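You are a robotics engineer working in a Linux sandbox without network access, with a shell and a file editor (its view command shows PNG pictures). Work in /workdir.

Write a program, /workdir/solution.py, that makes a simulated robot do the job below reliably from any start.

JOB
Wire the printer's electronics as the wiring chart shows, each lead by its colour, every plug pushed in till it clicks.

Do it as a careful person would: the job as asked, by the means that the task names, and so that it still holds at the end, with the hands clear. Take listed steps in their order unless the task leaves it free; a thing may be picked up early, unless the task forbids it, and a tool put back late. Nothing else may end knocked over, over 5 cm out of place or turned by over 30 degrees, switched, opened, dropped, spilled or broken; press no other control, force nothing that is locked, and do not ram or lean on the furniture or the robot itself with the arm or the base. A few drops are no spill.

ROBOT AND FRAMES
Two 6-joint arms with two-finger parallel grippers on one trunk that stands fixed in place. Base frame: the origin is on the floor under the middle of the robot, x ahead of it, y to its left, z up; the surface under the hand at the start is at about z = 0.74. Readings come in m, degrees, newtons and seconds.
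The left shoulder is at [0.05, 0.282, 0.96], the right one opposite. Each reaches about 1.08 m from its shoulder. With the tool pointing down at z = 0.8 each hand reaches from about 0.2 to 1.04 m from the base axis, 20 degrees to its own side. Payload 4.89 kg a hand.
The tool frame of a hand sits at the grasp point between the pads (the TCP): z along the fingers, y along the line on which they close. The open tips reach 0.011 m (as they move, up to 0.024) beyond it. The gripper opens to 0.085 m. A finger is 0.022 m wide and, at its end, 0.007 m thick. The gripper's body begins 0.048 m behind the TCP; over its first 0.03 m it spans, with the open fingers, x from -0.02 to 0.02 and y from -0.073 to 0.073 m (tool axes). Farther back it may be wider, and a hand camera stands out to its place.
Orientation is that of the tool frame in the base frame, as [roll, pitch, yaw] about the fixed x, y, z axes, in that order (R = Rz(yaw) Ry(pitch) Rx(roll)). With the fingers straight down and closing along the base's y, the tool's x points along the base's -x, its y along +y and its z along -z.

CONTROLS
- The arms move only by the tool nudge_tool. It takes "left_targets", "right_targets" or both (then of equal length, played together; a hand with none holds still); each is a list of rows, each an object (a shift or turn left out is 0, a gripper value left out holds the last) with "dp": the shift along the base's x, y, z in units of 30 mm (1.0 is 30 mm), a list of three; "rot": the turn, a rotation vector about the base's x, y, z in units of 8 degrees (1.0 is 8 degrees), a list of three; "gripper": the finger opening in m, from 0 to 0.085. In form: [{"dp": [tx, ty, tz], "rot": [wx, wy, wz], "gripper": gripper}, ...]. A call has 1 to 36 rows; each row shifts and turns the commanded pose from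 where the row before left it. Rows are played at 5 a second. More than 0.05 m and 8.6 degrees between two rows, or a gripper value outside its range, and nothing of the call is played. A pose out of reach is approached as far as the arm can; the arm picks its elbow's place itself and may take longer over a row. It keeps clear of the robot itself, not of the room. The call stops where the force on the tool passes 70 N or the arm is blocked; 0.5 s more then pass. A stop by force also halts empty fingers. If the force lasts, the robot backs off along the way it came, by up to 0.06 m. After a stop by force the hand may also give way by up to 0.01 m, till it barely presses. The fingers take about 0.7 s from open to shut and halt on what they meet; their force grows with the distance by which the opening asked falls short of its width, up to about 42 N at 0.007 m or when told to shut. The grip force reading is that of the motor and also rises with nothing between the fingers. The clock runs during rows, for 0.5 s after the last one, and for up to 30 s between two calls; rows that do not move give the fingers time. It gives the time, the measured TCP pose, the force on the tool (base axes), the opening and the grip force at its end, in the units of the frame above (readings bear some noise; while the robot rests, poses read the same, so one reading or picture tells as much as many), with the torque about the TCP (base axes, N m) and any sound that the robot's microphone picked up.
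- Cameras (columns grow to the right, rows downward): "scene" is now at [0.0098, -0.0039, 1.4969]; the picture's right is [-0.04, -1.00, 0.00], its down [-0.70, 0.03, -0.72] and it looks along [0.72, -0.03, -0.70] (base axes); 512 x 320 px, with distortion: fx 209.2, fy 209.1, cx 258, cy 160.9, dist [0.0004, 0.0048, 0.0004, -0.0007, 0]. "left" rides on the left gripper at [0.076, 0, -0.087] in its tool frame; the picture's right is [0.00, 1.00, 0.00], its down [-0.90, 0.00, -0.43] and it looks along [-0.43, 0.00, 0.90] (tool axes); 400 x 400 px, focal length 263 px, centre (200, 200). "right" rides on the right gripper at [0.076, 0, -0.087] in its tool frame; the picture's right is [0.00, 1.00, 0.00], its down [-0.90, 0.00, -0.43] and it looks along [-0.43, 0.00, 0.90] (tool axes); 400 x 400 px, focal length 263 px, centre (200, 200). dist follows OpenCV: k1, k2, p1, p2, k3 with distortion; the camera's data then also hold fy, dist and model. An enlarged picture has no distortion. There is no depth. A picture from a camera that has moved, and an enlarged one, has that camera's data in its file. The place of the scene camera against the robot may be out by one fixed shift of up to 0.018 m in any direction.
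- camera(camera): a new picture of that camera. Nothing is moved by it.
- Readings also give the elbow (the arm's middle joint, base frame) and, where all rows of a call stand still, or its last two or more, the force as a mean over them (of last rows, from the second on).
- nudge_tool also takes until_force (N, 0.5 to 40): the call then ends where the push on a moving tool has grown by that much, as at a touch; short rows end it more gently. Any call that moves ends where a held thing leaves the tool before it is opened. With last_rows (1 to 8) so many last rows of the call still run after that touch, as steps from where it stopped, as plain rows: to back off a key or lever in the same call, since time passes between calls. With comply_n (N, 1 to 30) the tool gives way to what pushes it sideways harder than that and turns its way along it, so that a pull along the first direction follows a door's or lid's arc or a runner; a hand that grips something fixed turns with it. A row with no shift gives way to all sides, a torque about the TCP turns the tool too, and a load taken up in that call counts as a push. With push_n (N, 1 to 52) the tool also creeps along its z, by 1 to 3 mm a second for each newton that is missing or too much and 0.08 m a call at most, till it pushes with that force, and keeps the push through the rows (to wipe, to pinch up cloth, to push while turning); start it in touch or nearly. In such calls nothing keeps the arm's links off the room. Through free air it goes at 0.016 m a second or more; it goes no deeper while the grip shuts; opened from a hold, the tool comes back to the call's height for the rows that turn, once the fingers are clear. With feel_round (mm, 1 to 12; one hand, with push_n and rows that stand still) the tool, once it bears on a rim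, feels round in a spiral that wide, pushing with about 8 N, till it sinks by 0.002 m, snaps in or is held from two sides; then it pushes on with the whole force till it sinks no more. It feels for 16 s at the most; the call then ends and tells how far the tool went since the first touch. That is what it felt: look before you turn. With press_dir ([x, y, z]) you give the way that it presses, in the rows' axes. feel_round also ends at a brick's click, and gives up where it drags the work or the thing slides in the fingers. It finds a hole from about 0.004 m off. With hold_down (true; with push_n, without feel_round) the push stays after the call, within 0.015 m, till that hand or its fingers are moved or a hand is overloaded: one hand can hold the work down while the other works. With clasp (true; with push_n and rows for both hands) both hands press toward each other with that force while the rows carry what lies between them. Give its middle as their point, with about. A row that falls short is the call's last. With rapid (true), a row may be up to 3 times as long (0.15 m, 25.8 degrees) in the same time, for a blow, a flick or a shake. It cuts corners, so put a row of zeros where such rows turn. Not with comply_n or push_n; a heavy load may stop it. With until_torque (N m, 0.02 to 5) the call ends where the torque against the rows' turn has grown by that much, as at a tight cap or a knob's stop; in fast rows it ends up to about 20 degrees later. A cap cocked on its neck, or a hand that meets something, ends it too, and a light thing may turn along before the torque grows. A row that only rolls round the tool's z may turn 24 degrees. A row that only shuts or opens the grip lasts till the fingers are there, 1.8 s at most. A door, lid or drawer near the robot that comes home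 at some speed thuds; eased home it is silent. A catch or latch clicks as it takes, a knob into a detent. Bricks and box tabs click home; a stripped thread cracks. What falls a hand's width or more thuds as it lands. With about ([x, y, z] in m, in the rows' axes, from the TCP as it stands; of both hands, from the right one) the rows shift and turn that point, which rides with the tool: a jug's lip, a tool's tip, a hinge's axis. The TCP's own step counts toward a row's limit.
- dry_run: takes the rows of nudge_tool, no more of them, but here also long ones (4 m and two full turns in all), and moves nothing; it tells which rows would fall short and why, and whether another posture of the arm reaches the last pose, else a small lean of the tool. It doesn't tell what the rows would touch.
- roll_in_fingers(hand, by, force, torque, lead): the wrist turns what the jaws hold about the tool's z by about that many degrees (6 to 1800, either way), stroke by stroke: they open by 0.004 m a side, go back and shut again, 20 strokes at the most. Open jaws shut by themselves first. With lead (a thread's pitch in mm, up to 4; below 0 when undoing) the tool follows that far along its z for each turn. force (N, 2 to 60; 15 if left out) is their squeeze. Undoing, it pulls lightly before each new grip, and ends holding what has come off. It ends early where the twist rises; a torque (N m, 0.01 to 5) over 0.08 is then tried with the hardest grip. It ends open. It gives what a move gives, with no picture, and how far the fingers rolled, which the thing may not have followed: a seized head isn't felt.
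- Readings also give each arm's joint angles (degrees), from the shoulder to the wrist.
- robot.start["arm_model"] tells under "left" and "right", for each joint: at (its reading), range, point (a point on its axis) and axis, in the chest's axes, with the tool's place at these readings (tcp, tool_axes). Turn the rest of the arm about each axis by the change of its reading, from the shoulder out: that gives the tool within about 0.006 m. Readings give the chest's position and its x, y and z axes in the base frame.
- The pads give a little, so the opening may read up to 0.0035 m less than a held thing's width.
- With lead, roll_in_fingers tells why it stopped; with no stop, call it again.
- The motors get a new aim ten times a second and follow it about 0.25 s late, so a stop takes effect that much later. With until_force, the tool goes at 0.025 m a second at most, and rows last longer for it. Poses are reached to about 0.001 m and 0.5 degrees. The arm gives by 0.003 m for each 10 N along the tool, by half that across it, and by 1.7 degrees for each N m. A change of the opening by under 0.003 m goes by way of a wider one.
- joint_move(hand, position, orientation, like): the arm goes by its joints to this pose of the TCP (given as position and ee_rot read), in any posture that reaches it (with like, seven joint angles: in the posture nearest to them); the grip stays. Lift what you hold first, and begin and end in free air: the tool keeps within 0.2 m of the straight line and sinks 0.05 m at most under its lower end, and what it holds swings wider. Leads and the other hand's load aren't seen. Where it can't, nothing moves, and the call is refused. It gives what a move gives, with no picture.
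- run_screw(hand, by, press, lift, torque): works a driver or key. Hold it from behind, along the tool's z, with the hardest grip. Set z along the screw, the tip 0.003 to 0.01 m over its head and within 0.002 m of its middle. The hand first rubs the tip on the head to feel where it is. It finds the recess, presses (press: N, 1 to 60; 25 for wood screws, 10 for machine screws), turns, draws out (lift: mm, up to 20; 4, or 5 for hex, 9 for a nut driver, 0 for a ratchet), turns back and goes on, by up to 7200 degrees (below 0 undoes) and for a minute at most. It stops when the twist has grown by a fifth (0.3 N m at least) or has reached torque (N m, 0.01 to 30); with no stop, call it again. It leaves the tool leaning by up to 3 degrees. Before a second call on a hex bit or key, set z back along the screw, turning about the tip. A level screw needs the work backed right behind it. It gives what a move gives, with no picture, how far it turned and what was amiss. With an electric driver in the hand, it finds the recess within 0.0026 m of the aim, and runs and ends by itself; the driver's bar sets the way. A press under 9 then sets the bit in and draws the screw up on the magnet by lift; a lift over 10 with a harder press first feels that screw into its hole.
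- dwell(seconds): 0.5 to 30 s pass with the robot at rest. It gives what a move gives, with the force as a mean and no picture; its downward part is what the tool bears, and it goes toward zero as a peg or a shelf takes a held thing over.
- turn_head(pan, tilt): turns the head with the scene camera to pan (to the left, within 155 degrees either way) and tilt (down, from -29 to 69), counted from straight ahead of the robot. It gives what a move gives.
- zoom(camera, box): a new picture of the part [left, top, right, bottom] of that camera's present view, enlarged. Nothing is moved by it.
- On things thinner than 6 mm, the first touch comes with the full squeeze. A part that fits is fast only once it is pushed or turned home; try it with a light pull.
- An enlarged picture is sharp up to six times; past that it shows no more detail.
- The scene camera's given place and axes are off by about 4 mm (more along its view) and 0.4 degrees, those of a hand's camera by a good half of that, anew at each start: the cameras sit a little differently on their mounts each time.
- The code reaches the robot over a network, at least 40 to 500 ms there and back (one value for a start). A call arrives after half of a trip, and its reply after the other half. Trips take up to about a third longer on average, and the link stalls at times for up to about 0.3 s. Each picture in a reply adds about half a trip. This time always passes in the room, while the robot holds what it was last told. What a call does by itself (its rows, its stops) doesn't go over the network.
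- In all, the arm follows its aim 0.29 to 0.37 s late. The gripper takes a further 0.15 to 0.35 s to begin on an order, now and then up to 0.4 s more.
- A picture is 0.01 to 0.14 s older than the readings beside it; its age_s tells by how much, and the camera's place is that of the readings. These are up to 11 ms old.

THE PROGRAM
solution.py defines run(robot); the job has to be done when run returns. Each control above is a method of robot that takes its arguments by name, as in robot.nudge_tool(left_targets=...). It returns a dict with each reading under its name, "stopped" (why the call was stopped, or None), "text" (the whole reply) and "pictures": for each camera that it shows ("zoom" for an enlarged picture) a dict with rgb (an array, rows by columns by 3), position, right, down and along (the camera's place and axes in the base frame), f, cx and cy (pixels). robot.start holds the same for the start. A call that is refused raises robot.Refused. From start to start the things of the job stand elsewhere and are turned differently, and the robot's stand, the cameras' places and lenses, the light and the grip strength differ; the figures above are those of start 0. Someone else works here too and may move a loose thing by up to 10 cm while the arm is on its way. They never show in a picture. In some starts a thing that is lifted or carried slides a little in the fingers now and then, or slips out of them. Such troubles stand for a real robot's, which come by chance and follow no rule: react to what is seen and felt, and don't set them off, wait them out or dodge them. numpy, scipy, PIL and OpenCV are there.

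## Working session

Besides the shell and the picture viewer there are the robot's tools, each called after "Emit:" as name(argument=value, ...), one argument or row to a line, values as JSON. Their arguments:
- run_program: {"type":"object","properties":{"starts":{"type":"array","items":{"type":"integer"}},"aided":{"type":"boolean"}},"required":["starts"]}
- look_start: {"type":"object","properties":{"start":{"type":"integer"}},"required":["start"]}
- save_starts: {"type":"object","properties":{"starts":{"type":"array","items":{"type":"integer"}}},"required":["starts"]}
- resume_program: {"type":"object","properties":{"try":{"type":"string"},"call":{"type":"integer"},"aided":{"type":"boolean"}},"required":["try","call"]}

Start 0 reads:
t: 0.0
left_position: [0.4992, 0.2552, 1.1017]
left_ee_rot: [180.0, 0.0, -180.0]
left_wrist_force: [-0.6, 1.0, 0.2]
left_wrist_torque: [-0.01, 0.0, -0.02]
left_opening: 0.0853
left_grip_force: 0.0
left_joint angles: [4.0, -5.5, 0.0, 101.2, 95.7, 90.0, 3.9]
left_elbow: [0.0201, 0.4158, 1.3845]
right_position: [0.563, -0.1952, 1.0191]
right_ee_rot: [180.0, 0.0, -180.0]
right_wrist_force: [0.4, 0.2, 0.6]
right_wrist_torque: [0.0, 0.0, 0.03]
right_opening: 0.085
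right_grip_force: 0.1
right_joint angles: [10.0, 8.3, 0.0, 99.5, 107.7, 90.0, 10.0]
right_elbow: [0.1193, -0.4013, 1.38]
chest position: [0.0001, -0.0001, 0.96]
chest axes: [[1.0, -0.0002, 0.0], [0.0002, 1.0, 0.0], [0.0, 0.0, 1.0]]
head pan, tilt: [-2.3, 44.1]
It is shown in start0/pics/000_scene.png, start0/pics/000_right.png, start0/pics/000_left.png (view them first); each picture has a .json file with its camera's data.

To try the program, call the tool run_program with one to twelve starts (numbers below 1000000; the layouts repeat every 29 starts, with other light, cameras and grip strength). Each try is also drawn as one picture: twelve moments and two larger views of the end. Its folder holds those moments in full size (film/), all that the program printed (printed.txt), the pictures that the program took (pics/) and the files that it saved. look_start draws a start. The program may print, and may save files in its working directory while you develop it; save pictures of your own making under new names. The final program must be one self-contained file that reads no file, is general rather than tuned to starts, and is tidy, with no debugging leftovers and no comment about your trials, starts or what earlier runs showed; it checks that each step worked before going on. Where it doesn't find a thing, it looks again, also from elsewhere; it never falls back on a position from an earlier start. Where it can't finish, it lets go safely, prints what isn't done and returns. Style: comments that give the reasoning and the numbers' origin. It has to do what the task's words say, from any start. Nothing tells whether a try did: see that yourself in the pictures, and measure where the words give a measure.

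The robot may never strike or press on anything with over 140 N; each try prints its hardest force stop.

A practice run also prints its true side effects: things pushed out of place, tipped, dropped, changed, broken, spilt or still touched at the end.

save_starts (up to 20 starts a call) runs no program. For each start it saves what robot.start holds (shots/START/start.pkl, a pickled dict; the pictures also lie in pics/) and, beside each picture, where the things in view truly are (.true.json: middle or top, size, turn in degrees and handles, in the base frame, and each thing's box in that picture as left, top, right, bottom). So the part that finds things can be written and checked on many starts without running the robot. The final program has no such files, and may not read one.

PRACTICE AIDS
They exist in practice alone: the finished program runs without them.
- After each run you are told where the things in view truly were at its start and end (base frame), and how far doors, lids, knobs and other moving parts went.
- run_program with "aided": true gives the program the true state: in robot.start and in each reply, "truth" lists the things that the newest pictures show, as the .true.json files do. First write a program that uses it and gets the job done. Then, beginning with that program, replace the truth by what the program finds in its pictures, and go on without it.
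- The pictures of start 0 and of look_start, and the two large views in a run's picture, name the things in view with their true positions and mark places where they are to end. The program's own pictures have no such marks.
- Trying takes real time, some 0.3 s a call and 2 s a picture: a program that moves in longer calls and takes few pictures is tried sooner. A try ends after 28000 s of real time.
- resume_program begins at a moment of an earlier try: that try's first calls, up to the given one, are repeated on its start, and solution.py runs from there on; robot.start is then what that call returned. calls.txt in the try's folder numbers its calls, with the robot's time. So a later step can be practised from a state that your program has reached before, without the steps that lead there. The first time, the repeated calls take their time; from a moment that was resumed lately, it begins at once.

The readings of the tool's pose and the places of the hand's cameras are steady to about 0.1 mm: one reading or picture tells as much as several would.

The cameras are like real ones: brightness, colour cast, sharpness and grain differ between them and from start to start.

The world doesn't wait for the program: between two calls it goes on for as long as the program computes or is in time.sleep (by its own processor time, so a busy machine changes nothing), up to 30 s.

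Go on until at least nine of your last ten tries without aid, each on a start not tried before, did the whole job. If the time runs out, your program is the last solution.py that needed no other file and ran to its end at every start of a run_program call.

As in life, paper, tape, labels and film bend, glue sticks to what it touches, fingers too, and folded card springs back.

```bash
cd /workdir; ls -laR . | head -50; cat start0/pics/*.json; nproc; free -g; python3 -c "import cv2, scipy, numpy; print(cv2.__version__, scipy.__version__, numpy.__version__)"
```

```text
.:
total 16
drwxr-xr-x  4 agent agent 4096 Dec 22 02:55 .
drwxr-xr-x 22 root  root  4096 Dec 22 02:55 ..
drwxr-xr-x  2 agent agent 4096 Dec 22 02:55 pics
drwxr-xr-x  3 agent agent 4096 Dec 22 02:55 start0

./pics:
total 8
drwxr-xr-x 2 agent agent 4096 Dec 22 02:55 .
drwxr-xr-x 4 agent agent 4096 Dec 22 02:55 ..

./start0:
total 12
drwxr-xr-x 3 agent agent 4096 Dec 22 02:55 .
drwxr-xr-x 4 agent agent 4096 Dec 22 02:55 ..
drwxr-xr-x 2 agent agent 4096 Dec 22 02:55 pics

./start0/pics:
total 640
drwxr-xr-x 2 agent agent   4096 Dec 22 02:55 .
drwxr-xr-x 3 agent agent   4096 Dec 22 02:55 ..
-rw-r--r-- 1 agent agent    195 Jan  1  1970 000_left.json
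-rw-r--r-- 1 agent agent 206698 Jan  1  1970 000_left.png
-rw-r--r-- 1 agent agent    195 Jan  1  1970 000_right.json
-rw-r--r-- 1 agent agent 190348 Jan  1  1970 000_right.png
-rw-r--r-- 1 agent agent    278 Jan  1  1970 000_scene.json
-rw-r--r-- 1 agent agent 230101 Jan  1  1970 000_scene.png
{"position": [0.4234, 0.2552, 1.1892], "right": [0.0014, 1.0, -0.0009], "down": [0.903, -0.0008, 0.4297], "along": [0.4297, -0.0013, -0.903], "f": 262.7, "cx": 200.0, "cy": 200.0, "age_s": 0.025}{"position": [0.4878, -0.1962, 1.1063], "right": [0.0016, 1.0, -0.0003], "down": [0.903, -0.0014, 0.4297], "along": [0.4297, -0.001, -0.903], "f": 262.7, "cx": 200.0, "cy": 200.0, "age_s": 0.025}{"position": [0.0098, -0.0039, 1.4969], "right": [-0.0412, -0.9992, 0.0], "down": [-0.6956, 0.0287, -0.7179], "along": [0.7173, -0.0296, -0.6962], "f": 209.2, "cx": 258.0, "cy": 160.9, "fy": 209.1, "dist": [0.0004, 0.0048, 0.0004, -0.0007, 0], "model": "radial", "age_s": 0.045}2
               total        used        free      shared  buff/cache   available
Mem:               3           0           3           0           0           3
Swap:              0           0           0
4.12.0 1.16.1 2.3.5
```

View /workdir/start0/pics/000_scene.png

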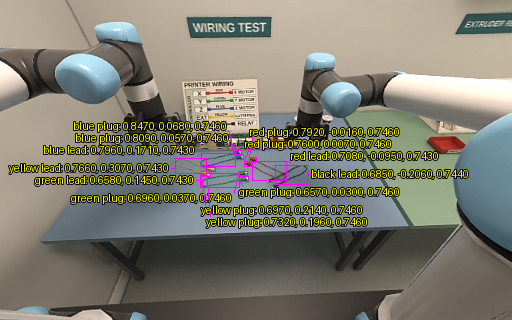

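View /workdir/start0/pics/000_right.png

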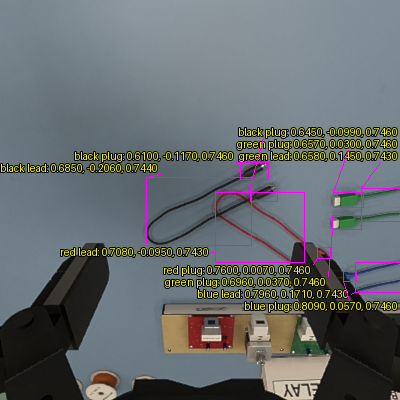

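View /workdir/start0/pics/000_left.png

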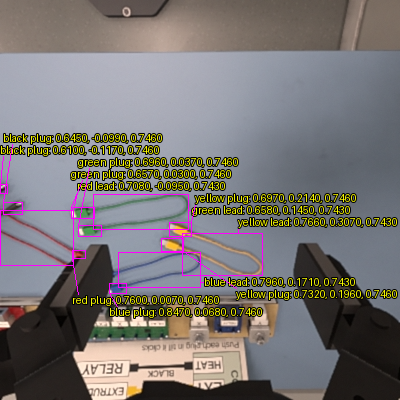

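Emit:
save_starts(
  starts=[0,1,2,3,4,5,6,7,8,9,10,11,12,13,14,15,16,17,18,19],
)

```text
shots/0: start.pkl, pics/000_scene.true.json, pics/000_right.true.json, pics/000_left.true.json
shots/1: start.pkl, pics/000_scene.true.json, pics/000_right.true.json, pics/000_left.true.json
shots/2: start.pkl, pics/000_scene.true.json, pics/000_right.true.json, pics/000_left.true.json
shots/3: start.pkl, pics/000_scene.true.json, pics/000_right.true.json, pics/000_left.true.json
shots/4: start.pkl, pics/000_scene.true.json, pics/000_right.true.json, pics/000_left.true.json
shots/5: start.pkl, pics/000_scene.true.json, pics/000_right.true.json, pics/000_left.true.json
shots/6: start.pkl, pics/000_scene.true.json, pics/000_right.true.json, pics/000_left.true.json
shots/7: start.pkl, pics/000_scene.true.json, pics/000_right.true.json, pics/000_left.true.json
shots/8: start.pkl, pics/000_scene.true.json, pics/000_right.true.json, pics/000_left.true.json
shots/9: start.pkl, pics/000_scene.true.json, pics/000_right.true.json, pics/000_left.true.json
shots/10: start.pkl, pics/000_scene.true.json, pics/000_right.true.json, pics/000_left.true.json
shots/11: start.pkl, pics/000_scene.true.json, pics/000_right.true.json, pics/000_left.true.json
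shots/12: start.pkl, pics/000_scene.true.json, pics/000_right.true.json, pics/000_left.true.json
shots/13: start.pkl, pics/000_scene.true.json, pics/000_right.true.json, pics/000_left.true.json
shots/14: start.pkl, pics/000_scene.true.json, pics/000_right.true.json, pics/000_left.true.json
shots/15: start.pkl, pics/000_scene.true.json, pics/000_right.true.json, pics/000_left.true.json
shots/16: start.pkl, pics/000_scene.true.json, pics/000_right.true.json, pics/000_left.true.json
shots/17: start.pkl, pics/000_scene.true.json, pics/000_right.true.json, pics/000_left.true.json
shots/18: start.pkl, pics/000_scene.true.json, pics/000_right.true.json, pics/000_left.true.json
shots/19: start.pkl, pics/000_scene.true.json, pics/000_right.true.json, pics/000_left.true.json
```

Emit:
look_start(
  start=1,
)

```text
t: 0.0
left_position: [0.6474, 0.3294, 1.0707]
left_ee_rot: [180.0, 0.0, 180.0]
left_wrist_force: [0.0, -0.4, -0.1]
left_wrist_torque: [-0.01, -0.01, -0.02]
left_opening: 0.0854
left_grip_force: 0.1
left_joint angles: [-4.3, 12.5, 0.0, 86.7, 99.1, 90.0, -4.3]
left_elbow: [0.1533, 0.4195, 1.3747]
right_position: [0.6451, -0.273, 1.0793]
right_ee_rot: [180.0, 0.0, 180.0]
right_wrist_force: [-0.6, 0.1, -0.6]
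right_wrist_torque: [0.02, 0.03, 0.01]
right_opening: 0.0851
right_grip_force: 0.1
right_joint angles: [1.3, 13.6, 0.0, 84.0, 97.6, 90.0, 1.3]
right_elbow: [0.1601, -0.4113, 1.3717]
chest position: [0.0002, 0.0001, 0.9599]
chest axes: [[1.0, -0.0002, 0.0], [0.0002, 1.0, 0.0], [0.0, 0.0, 1.0]]
head pan, tilt: [-5.3, 46.6]
pictures: runs/002_start1/pics/000_scene.png, runs/002_start1/pics/000_right.png, runs/002_start1/pics/000_left.png
```

```bash
cd /workdir; ls -R shots/0; cat shots/0/pics/000_scene.true.json; echo; python3 -c "
import pickle
d=pickle.load(open('shots/0/start.pkl','rb'))
for k,v in d.items():
    if k=='pictures':
        for c,p in v.items(): print(c,{a:(b if a!='rgb' else b.shape) for a,b in p.items()})
    else: print(k,v)
"
```

```text
shots/0:
pics
start.pkl

shots/0/pics:
000_left.json
000_left.png
000_left.true.json
000_right.json
000_right.png
000_right.true.json
000_scene.json
000_scene.png
000_scene.true.json
{"time_s": 0.0, "things": [{"name": "red lead", "centre": [0.708, -0.095, 0.743], "corners": [[0.78, -0.032, 0.746], [0.748, -0.008, 0.746], [0.648, -0.152, 0.742], [0.677, -0.17, 0.742]], "top_z": 0.746, "box": [252, 161, 286, 180]}, {"name": "red plug", "centre": [0.76, 0.007, 0.746], "size": [0.016, 0.012, 0.042], "yaw": -37.0, "tilt": 90, "foot_top_z": [0.74, 0.752], "box": [244, 161, 252, 166]}, {"name": "red plug", "centre": [0.792, -0.016, 0.746], "size": [0.016, 0.012, 0.042], "yaw": -37.0, "tilt": 90, "foot_top_z": [0.74, 0.752], "box": [249, 157, 256, 162]}, {"name": "green lead", "centre": [0.658, 0.145, 0.743], "corners": [[0.693, 0.055, 0.746], [0.657, 0.225, 0.742], [0.626, 0.22, 0.742], [0.654, 0.049, 0.746]], "top_z": 0.746, "box": [200, 173, 239, 187]}, {"name": "green plug", "centre": [0.657, 0.03, 0.746], "size": [0.016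, 0.012, 0.042], "yaw": -171.0, "tilt": 90, "foot_top_z": [0.74, 0.752], "box": [239, 176, 248, 181]}, {"name": "green plug", "centre": [0.696, 0.037, 0.746], "size": [0.016, 0.012, 0.042], "yaw": -171.0, "tilt": 90, "foot_top_z": [0.74, 0.752], "box": [238, 171, 247, 175]}, {"name": "blue lead", "centre": [0.796, 0.171, 0.743], "corners": [[0.842, 0.086, 0.746], [0.789, 0.249, 0.742], [0.758, 0.24, 0.742], [0.803, 0.075, 0.746]], "top_z": 0.746, "box": [201, 153, 235, 166]}, {"name": "blue plug", "centre": [0.809, 0.057, 0.746], "size": [0.016, 0.012, 0.042], "yaw": -164.0, "tilt": 90, "foot_top_z": [0.74, 0.752], "box": [235, 155, 243, 159]}, {"name": "blue plug", "centre": [0.847, 0.068, 0.746], "size": [0.016, 0.012, 0.042], "yaw": -164.0, "tilt": 90, "foot_top_z": [0.74, 0.752], "box": [233, 150, 241, 154]}, {"name": "yellow lead", "centre": [0.766, 0.307, 0.743], "corners": [[0.813, 0.372, 0.742], [0.792, 0.383, 0.742], [0.706, 0.233, 0.746], [0.741, 0.215, 0.746]], "top_z": 0.746, "box": [175, 158, 206, 173]}, {"name": "yellow plug", "centre": [0.697, 0.214, 0.746], "size": [0.016, 0.012, 0.045], "yaw": 153.0, "tilt": 90, "foot_top_z": [0.74, 0.752], "box": [201, 171, 210, 176]}, {"name": "yellow plug", "centre": [0.732, 0.196, 0.746], "size": [0.016, 0.012, 0.045], "yaw": 154.0, "tilt": 90, "foot_top_z": [0.74, 0.752], "box": [206, 167, 215, 171]}, {"name": "black lead", "centre": [0.685, -0.206, 0.744], "corners": [[0.739, -0.266, 0.742], [0.655, -0.116, 0.747], [0.62, -0.134, 0.746], [0.713, -0.28, 0.742]], "top_z": 0.747, "box": [275, 165, 307, 184]}, {"name": "black plug", "centre": [0.61, -0.117, 0.746], "size": [0.012, 0.012, 0.044], "yaw": 30.0, "tilt": 90, "foot_top_z": [0.74, 0.752]}, {"name": "black plug", "centre": [0.645, -0.099, 0.746], "size": [0.012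, 0.012, 0.044], "yaw": 28.0, "tilt": 88, "foot_top_z": [0.74, 0.753]}]}
stopped None
text t: 0.0
left_position: [0.4992, 0.2552, 1.1017]
left_ee_rot: [180.0, 0.0, -180.0]
left_wrist_force: [-0.6, 1.0, 0.2]
left_wrist_torque: [-0.01, 0.0, -0.02]
left_opening: 0.0853
left_grip_force: 0.0
left_joint angles: [4.0, -5.5, 0.0, 101.2, 95.7, 90.0, 3.9]
left_elbow: [0.0201, 0.4158, 1.3845]
right_position: [0.563, -0.1952, 1.0191]
right_ee_rot: [180.0, 0.0, -180.0]
right_wrist_force: [0.4, 0.2, 0.6]
right_wrist_torque: [0.0, 0.0, 0.03]
right_opening: 0.085
right_grip_force: 0.1
right_joint angles: [10.0, 8.3, 0.0, 99.5, 107.7, 90.0, 10.0]
right_elbow: [0.1193, -0.4013, 1.38]
chest position: [0.0001, -0.0001, 0.96]
chest axes: [[1.0, -0.0002, 0.0], [0.0002, 1.0, 0.0], [0.0, 0.0, 1.0]]
head pan, tilt: [-2.3, 44.1]
t 0.0
left_position [0.4992, 0.2552, 1.1017]
left_ee_rot [180.0, 0.0, -180.0]
left_wrist_force [-0.6, 1.0, 0.2]
left_wrist_torque [-0.01, 0.0, -0.02]
left_opening 0.0853
left_grip_force 0.0
left_joint angles [4.0, -5.5, 0.0, 101.2, 95.7, 90.0, 3.9]
left_elbow [0.0201, 0.4158, 1.3845]
right_position [0.563, -0.1952, 1.0191]
right_ee_rot [180.0, 0.0, -180.0]
right_wrist_force [0.4, 0.2, 0.6]
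right_wrist_torque [0.0, 0.0, 0.03]
right_opening 0.085
right_grip_force 0.1
right_joint angles [10.0, 8.3, 0.0, 99.5, 107.7, 90.0, 10.0]
right_elbow [0.1193, -0.4013, 1.38]
chest position [0.0001, -0.0001, 0.96]
chest axes [[1.0, -0.0002, 0.0], [0.0002, 1.0, 0.0], [0.0, 0.0, 1.0]]
head pan, tilt [-2.3, 44.1]
scene {'position': array([ 0.0098, -0.0039,  1.4969]), 'right': array([-0.0412, -0.9992,  0.    ]), 'down': array([-0.6956,  0.0287, -0.7179]), 'along': array([ 0.7173, -0.0296, -0.6962]), 'f': 209.2, 'cx': 258.0, 'cy': 160.9, 'fy': 209.1, 'dist': array([ 0.0004,  0.0048,  0.0004, -0.0007,  0.    ]), 'model': 'radial', 'age_s': 0.045, 'rgb': (320, 512, 3)}
right {'position': array([ 0.4878, -0.1962,  1.1063]), 'right': array([ 1.6e-03,  1.0e+00, -3.0e-04]), 'down': array([ 0.903 , -0.0014,  0.4297]), 'along': array([ 0.4297, -0.001 , -0.903 ]), 'f': 262.7, 'cx': 200.0, 'cy': 200.0, 'age_s': 0.025, 'rgb': (400, 400, 3)}
left {'position': array([0.4234, 0.2552, 1.1892]), 'right': array([ 1.4e-03,  1.0e+00, -9.0e-04]), 'down': array([ 9.030e-01, -8.000e-04,  4.297e-01]), 'along': array([ 0.4297, -0.0013, -0.903 ]), 'f': 262.7, 'cx': 200.0, 'cy': 200.0, 'age_s': 0.025, 'rgb': (400, 400, 3)}
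arm_model {'left': {'at': [3.95, -5.49, 0.0, 101.24, 95.75, 90.0, 3.94], 'range': [[-170.0, 170.0], [-95.0, 112.0], [0.0, 0.0], [2.0, 164.0], [-66.0, 273.0], [-170.0, 170.0], [-175.0, 175.0]], 'point': [[0.06, 0.42, 0.0], [0.0505, 0.2823, 0.0], [0.0505, 0.2823, 0.0], [0.0189, 0.4158, 0.423], [0.408, 0.3889, 0.3838], [0.3993, 0.2622, 0.3838], [0.499, 0.2553, 0.2838]], 'axis': [[0.0, 0.0, -1.0], [0.069, 0.9976, 0.0], [0.0, 0.0, 0.0], [0.069, 0.9976, 0.0], [-0.069, -0.9976, 0.0], [0.9976, -0.069, 0.0], [0.0001, 0.0001, 1.0]], 'slides': [False, False, False, False, False, False, False], 'tcp': [0.499, 0.2553, 0.1417], 'tool_axes': [[-1.0, 0.0002, 0.0001], [0.0002, 1.0, -0.0001], [-0.0001, -0.0001, -1.0]]}, 'right': {'at': [10.03, 8.28, 0.0, 99.46, 107.73, 90.0, 10.04], 'range': [[-170.0, 170.0], [-95.0, 112.0], [0.0, 0.0], [2.0, 164.0], [-66.0, 273.0], [-170.0, 170.0], [-175.0, 175.0]], 'point': [[0.06, -0.42, 0.0], [0.036, -0.2841, 0.0], [0.036, -0.2841, 0.0], [0.119, -0.4025, 0.4206], [0.4867, -0.3374, 0.3012], [0.4646, -0.2124, 0.3012], [0.563, -0.195, 0.2012]], 'axis': [[0.0, 0.0, 1.0], [-0.1742, 0.9847, 0.0], [0.0, 0.0, 0.0], [-0.1742, 0.9847, 0.0], [0.1742, -0.9847, 0.0], [-0.9847, -0.1742, 0.0], [0.0, 0.0, -1.0]], 'slides': [False, False, False, False, False, False, False], 'tcp': [0.563, -0.1949, 0.0591], 'tool_axes': [[-1.0, 0.0002, 0.0], [0.0002, 1.0, 0.0], [0.0, 0.0, -1.0]]}}
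```

View /workdir/shots/0/pics/000_scene.png

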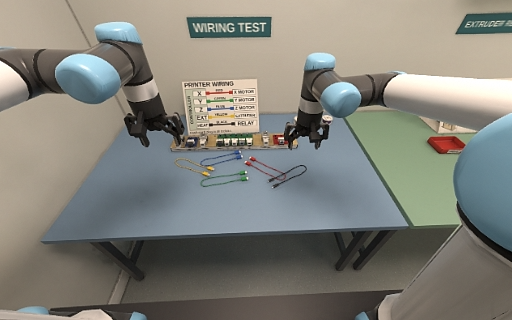

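```bash
cd /workdir; cat > solution.py <<'EOF'
import numpy as np
def run(robot):
    r = robot.zoom(camera="scene", box=[170,70,270,140])
    print(r["text"])
    r = robot.zoom(camera="scene", box=[160,115,240,165])
    r = robot.zoom(camera="scene", box=[230,115,310,165])
    r = robot.zoom(camera="right", box=[150,280,330,400])
    r = robot.zoom(camera="left", box=[60,280,300,400])
    r = robot.zoom(camera="right", box=[320,170,400,250])
    r = robot.zoom(camera="right", box=[220,140,300,220])
    print(r["text"], {k:v for k,v in r["pictures"]["zoom"].items() if k!="rgb"}, r["pictures"]["zoom"]["rgb"].shape)
EOF
python3 - <<'EOF'
from PIL import Image
ims=[Image.open(f'/workdir/shots/{i}/pics/000_scene.png') for i in range(20)]
W=Image.new('RGB',(512*4,320*5))
for i,im in enumerate(ims): W.paste(im,(512*(i%4),320*(i//4)))
W.save('/workdir/pics/all_scene.png')
EOF
```

```text
(no output)
```

Emit:
run_program(
  starts=[0],
  aided=true,
)

```text
start 0: the program ran to its end; ended at 1 s after 7 calls; force stops 0; side effects: none; picture: runs/003_start0/film.png
truly, at the start (base frame, m): red lead middle [0.708, -0.095, 0.743]; red plug middle [0.76, 0.007, 0.746], turned -37.0 degrees; red plug middle [0.792, -0.016, 0.746], turned -37.0 degrees; green lead middle [0.658, 0.145, 0.743]; green plug middle [0.657, 0.03, 0.746], turned -171.0 degrees; green plug middle [0.696, 0.037, 0.746], turned -171.0 degrees; blue lead middle [0.796, 0.171, 0.743]; blue plug middle [0.809, 0.057, 0.746], turned -164.0 degrees; blue plug middle [0.847, 0.068, 0.746], turned -164.0 degrees; yellow lead middle [0.766, 0.307, 0.743]; yellow plug middle [0.697, 0.214, 0.746], turned 153.0 degrees; yellow plug middle [0.732, 0.196, 0.746], turned 154.0 degrees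; black lead middle [0.685, -0.206, 0.744]; black plug middle [0.61, -0.117, 0.746], turned 30.0 degrees; black plug middle [0.645, -0.099, 0.746], turned 28.0 degrees
truly, at the end (base frame, m): red lead middle [0.708, -0.095, 0.743]; red plug middle [0.76, 0.007, 0.746], turned -37.0 degrees; red plug middle [0.792, -0.016, 0.746], turned -37.0 degrees; green lead middle [0.658, 0.145, 0.743]; green plug middle [0.657, 0.03, 0.746], turned -171.0 degrees; green plug middle [0.696, 0.037, 0.746], turned -171.0 degrees; blue lead middle [0.796, 0.171, 0.743]; blue plug middle [0.809, 0.057, 0.746], turned -164.0 degrees; blue plug middle [0.847, 0.068, 0.746], turned -164.0 degrees; yellow lead middle [0.766, 0.307, 0.743]; yellow plug middle [0.697, 0.214, 0.746], turned 153.0 degrees; yellow plug middle [0.732, 0.196, 0.746], turned 154.0 degrees; black lead middle [0.685, -0.206, 0.744]; black plug middle [0.61, -0.117, 0.746], turned 30.0 degrees; black plug middle [0.645, -0.099, 0.746], turned 28.0 degrees
4.57 times; it has an f, cx and cy of its own
5.00 times; it has an f, cx and cy of its own {'position': array([ 0.4878, -0.1961,  1.1063]), 'right': array([ 1.4e-03,  1.0e+00, -3.0e-04]), 'down': array([ 0.903 , -0.0012,  0.4297]), 'along': array([ 4.297e-01, -8.000e-04, -9.030e-01]), 'f': 1313.7, 'cx': -100.0, 'cy': 300.0, 'age_s': 0.016} (400, 400, 3)
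```

View /workdir/pics/all_scene.png

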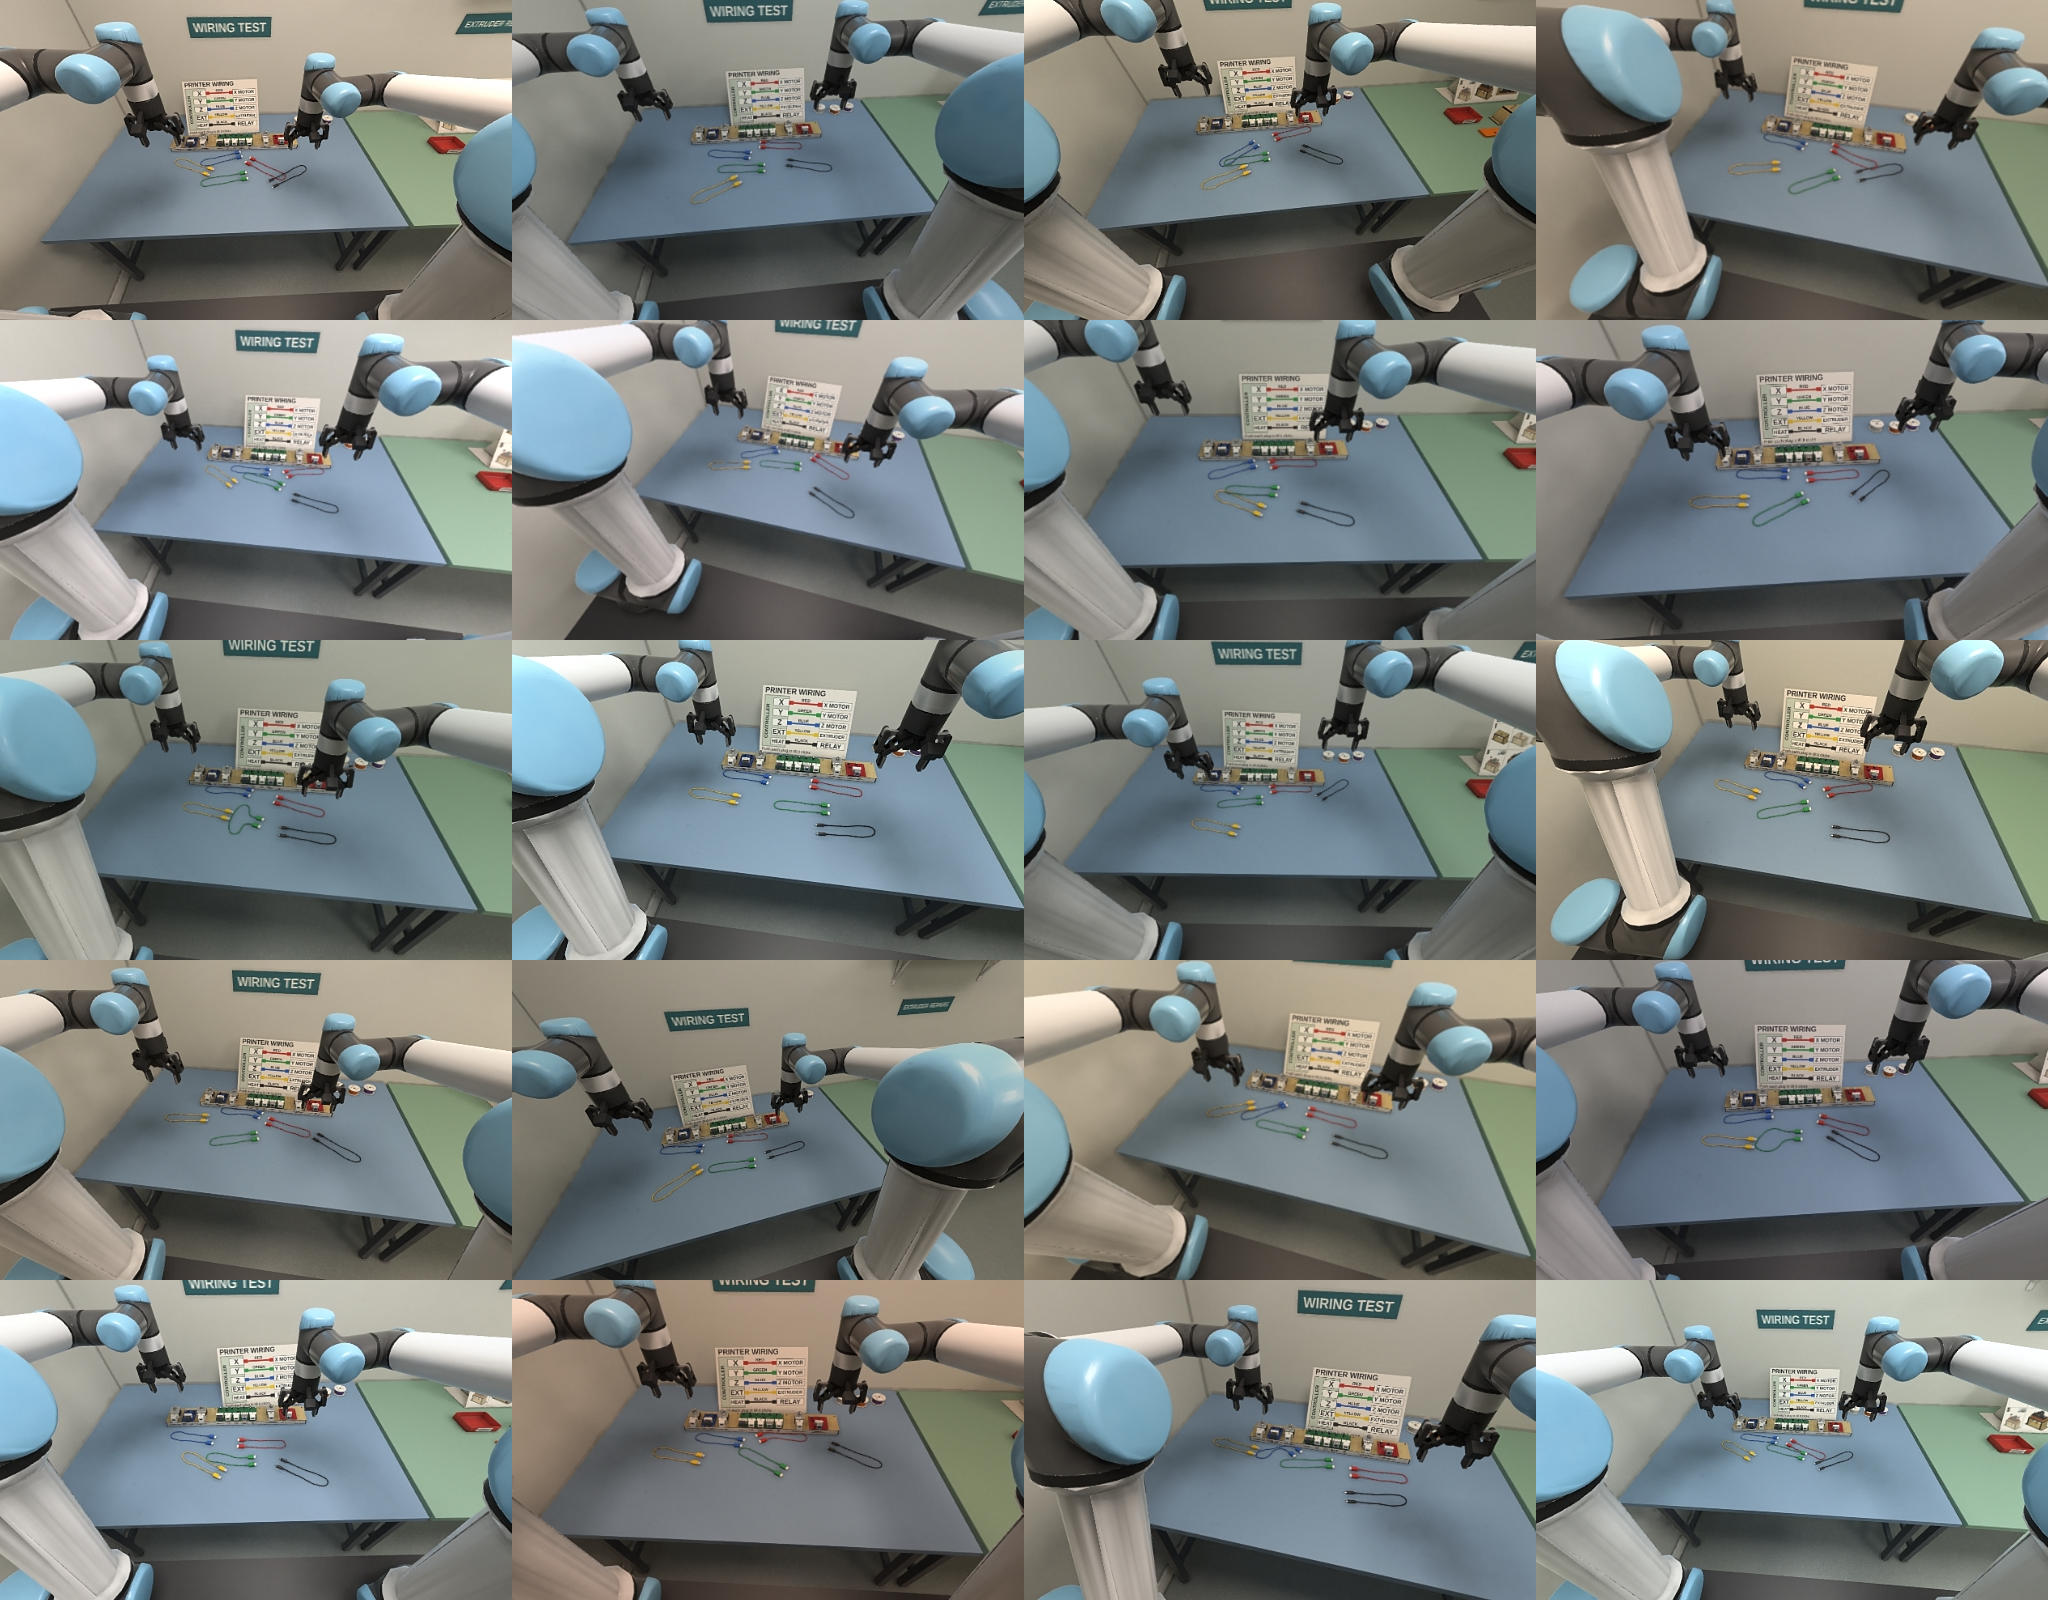

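```bash
cd /workdir; ls -R runs/003_start0 | head -60; cat runs/003_start0/calls.txt; cat runs/003_start0/printed.txt; python3 - <<'EOF'
from PIL import Image
import glob
fs=sorted(glob.glob('/workdir/runs/003_start0/pics/*zoom*.png'))
ims=[Image.open(f) for f in fs]
print([i.size for i in ims])
W=Image.new('RGB',(1600,1200))
x=y=0
for im in ims:
    if x+im.size[0]>1600: x=0;y+=400
    W.paste(im,(x,y)); x+=im.size[0]
W.save('/workdir/pics/z.png')
EOF
```

```text
runs/003_start0:
calls.txt
film
film.png
pics
printed.txt
solution.py

runs/003_start0/film:
00_0s.png
01_0s.png
02_0s.png
03_0s.png
04_0s.png
05_0s.png
06_1s.png
07_1s.png
08_1s.png
09_1s.png
10_1s.png
11_1s.png

runs/003_start0/pics:
000_left.json
000_left.png
000_right.json
000_right.png
000_scene.json
000_scene.png
001_zoom.json
001_zoom.png
002_zoom.json
002_zoom.png
003_zoom.json
003_zoom.png
004_zoom.json
004_zoom.png
005_zoom.json
005_zoom.png
006_zoom.json
006_zoom.png
007_zoom.json
007_zoom.png
1 0.1 s zoom
2 0.2 s zoom
3 0.4 s zoom
4 0.6 s zoom
5 0.7 s zoom
6 0.9 s zoom
7 1.1 s zoom
4.57 times; it has an f, cx and cy of its own
5.00 times; it has an f, cx and cy of its own {'position': array([ 0.4878, -0.1961,  1.1063]), 'right': array([ 1.4e-03,  1.0e+00, -3.0e-04]), 'down': array([ 0.903 , -0.0012,  0.4297]), 'along': array([ 4.297e-01, -8.000e-04, -9.030e-01]), 'f': 1313.7, 'cx': -100.0, 'cy': 300.0, 'age_s': 0.016} (400, 400, 3)
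[(512, 320), (512, 320), (512, 320), (400, 400), (400, 400), (400, 400), (400, 400)]
```

View /workdir/pics/z.png

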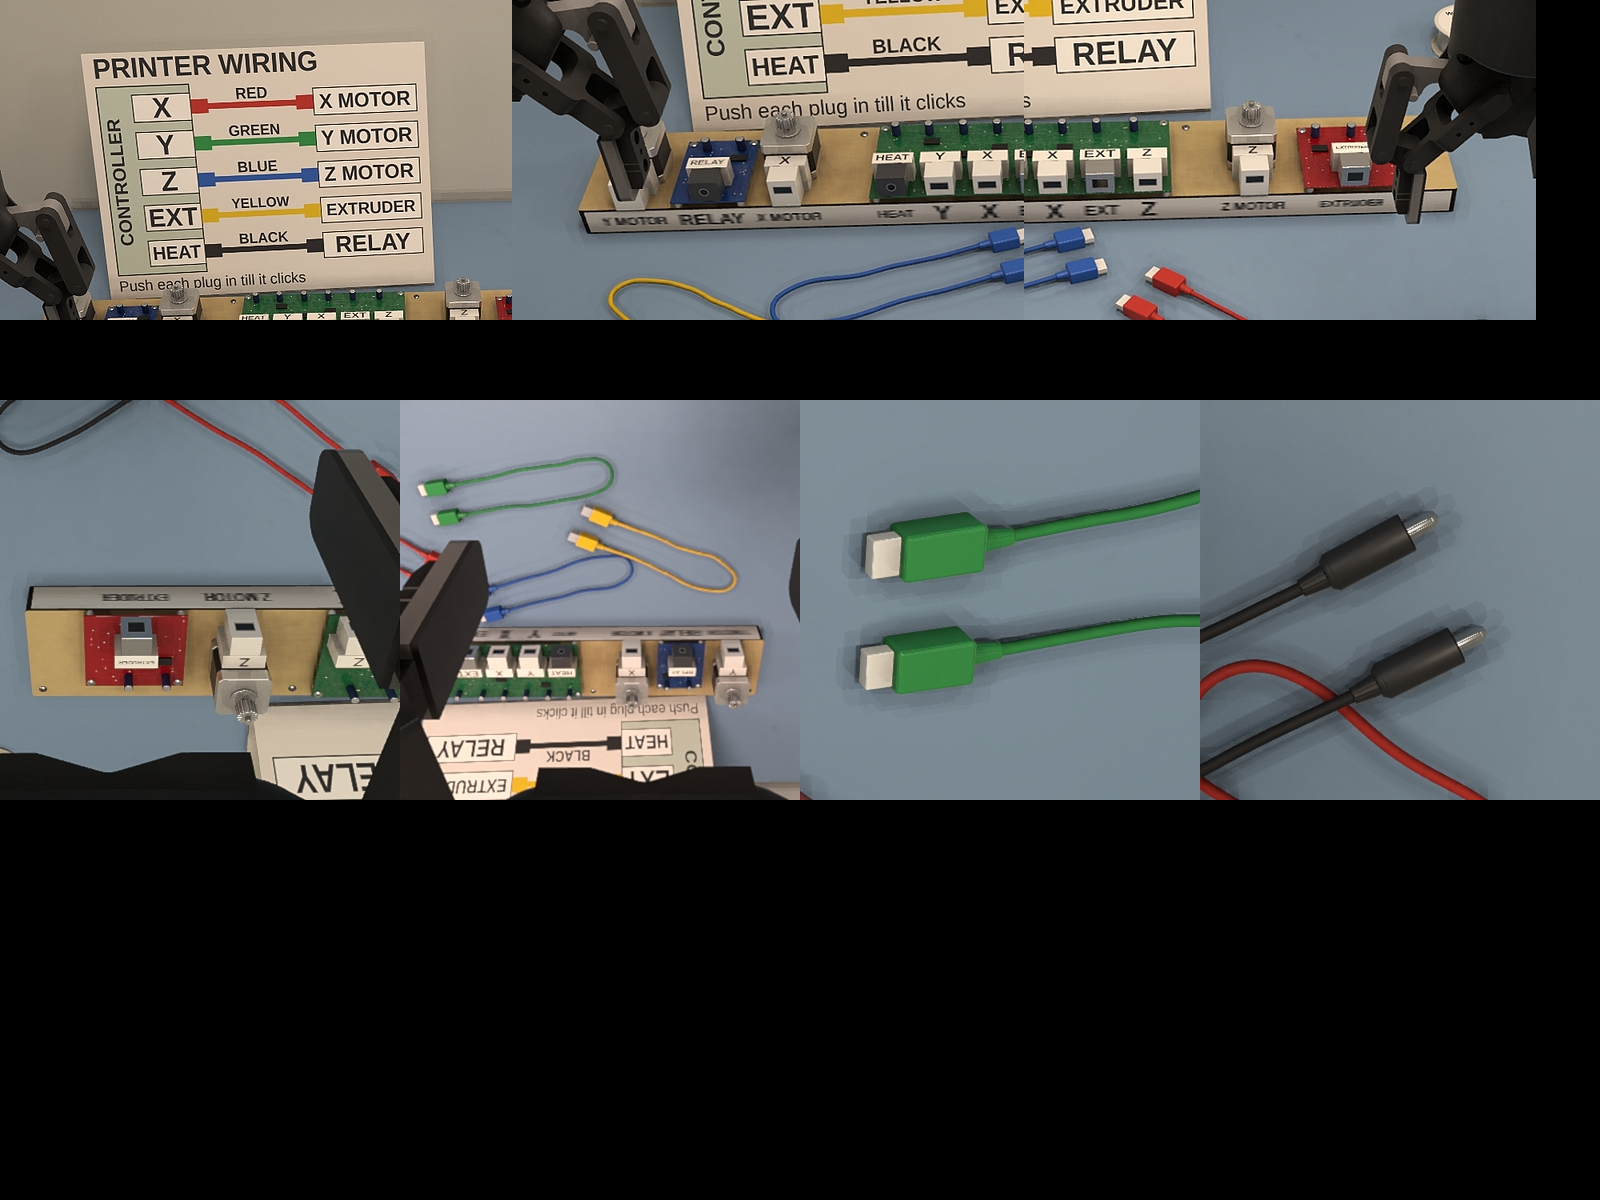

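```bash
cd /workdir; cat > solution.py <<'EOF'
import numpy as np, cv2
def proj(p, X):
    d = np.asarray(X)-p["position"]
    z = d@p["along"]
    return np.array([p["cx"]+p["f"]*(d@p["right"])/z, p["cy"]+p["f"]*(d@p["down"])/z])
def run(robot):
    s = robot.start
    rows=[{"dp":[-0.2,0.5,0.3]}]*10
    rr=[{"dp":[-0.2,-0.5,0.3]}]*10
    r = robot.nudge_tool(left_targets=rows,right_targets=rr)
    print(r["text"])
    r = robot.camera(camera="scene")
    p = r["pictures"]["scene"]
    im = p["rgb"].astype(float)
    hsv = cv2.cvtColor(p["rgb"], cv2.COLOR_RGB2HSV)
    # wood
    m = ((im[...,0]>im[...,2]*1.35)&(im[...,1]>im[...,2]*1.2)&(im[...,0]>im[...,1])).astype(np.uint8)
    m[:60]=0; m[:, :100]=0; m[:,410:]=0; m[220:]=0
    k = cv2.blur(m.astype(np.float32),(121,11))
    v,u = np.unravel_index(np.argmax(k),k.shape)
    print(u,v)
    robot.zoom(camera="scene", box=[int(u-85),int(v-75),int(u+85),int(v+31)])
    robot.zoom(camera="scene", box=[int(u-85),int(v-25),int(u),int(v+28)])
    robot.zoom(camera="scene", box=[int(u-5),int(v-25),int(u+80),int(v+28)])
EOF
```

```text
(no output)
```

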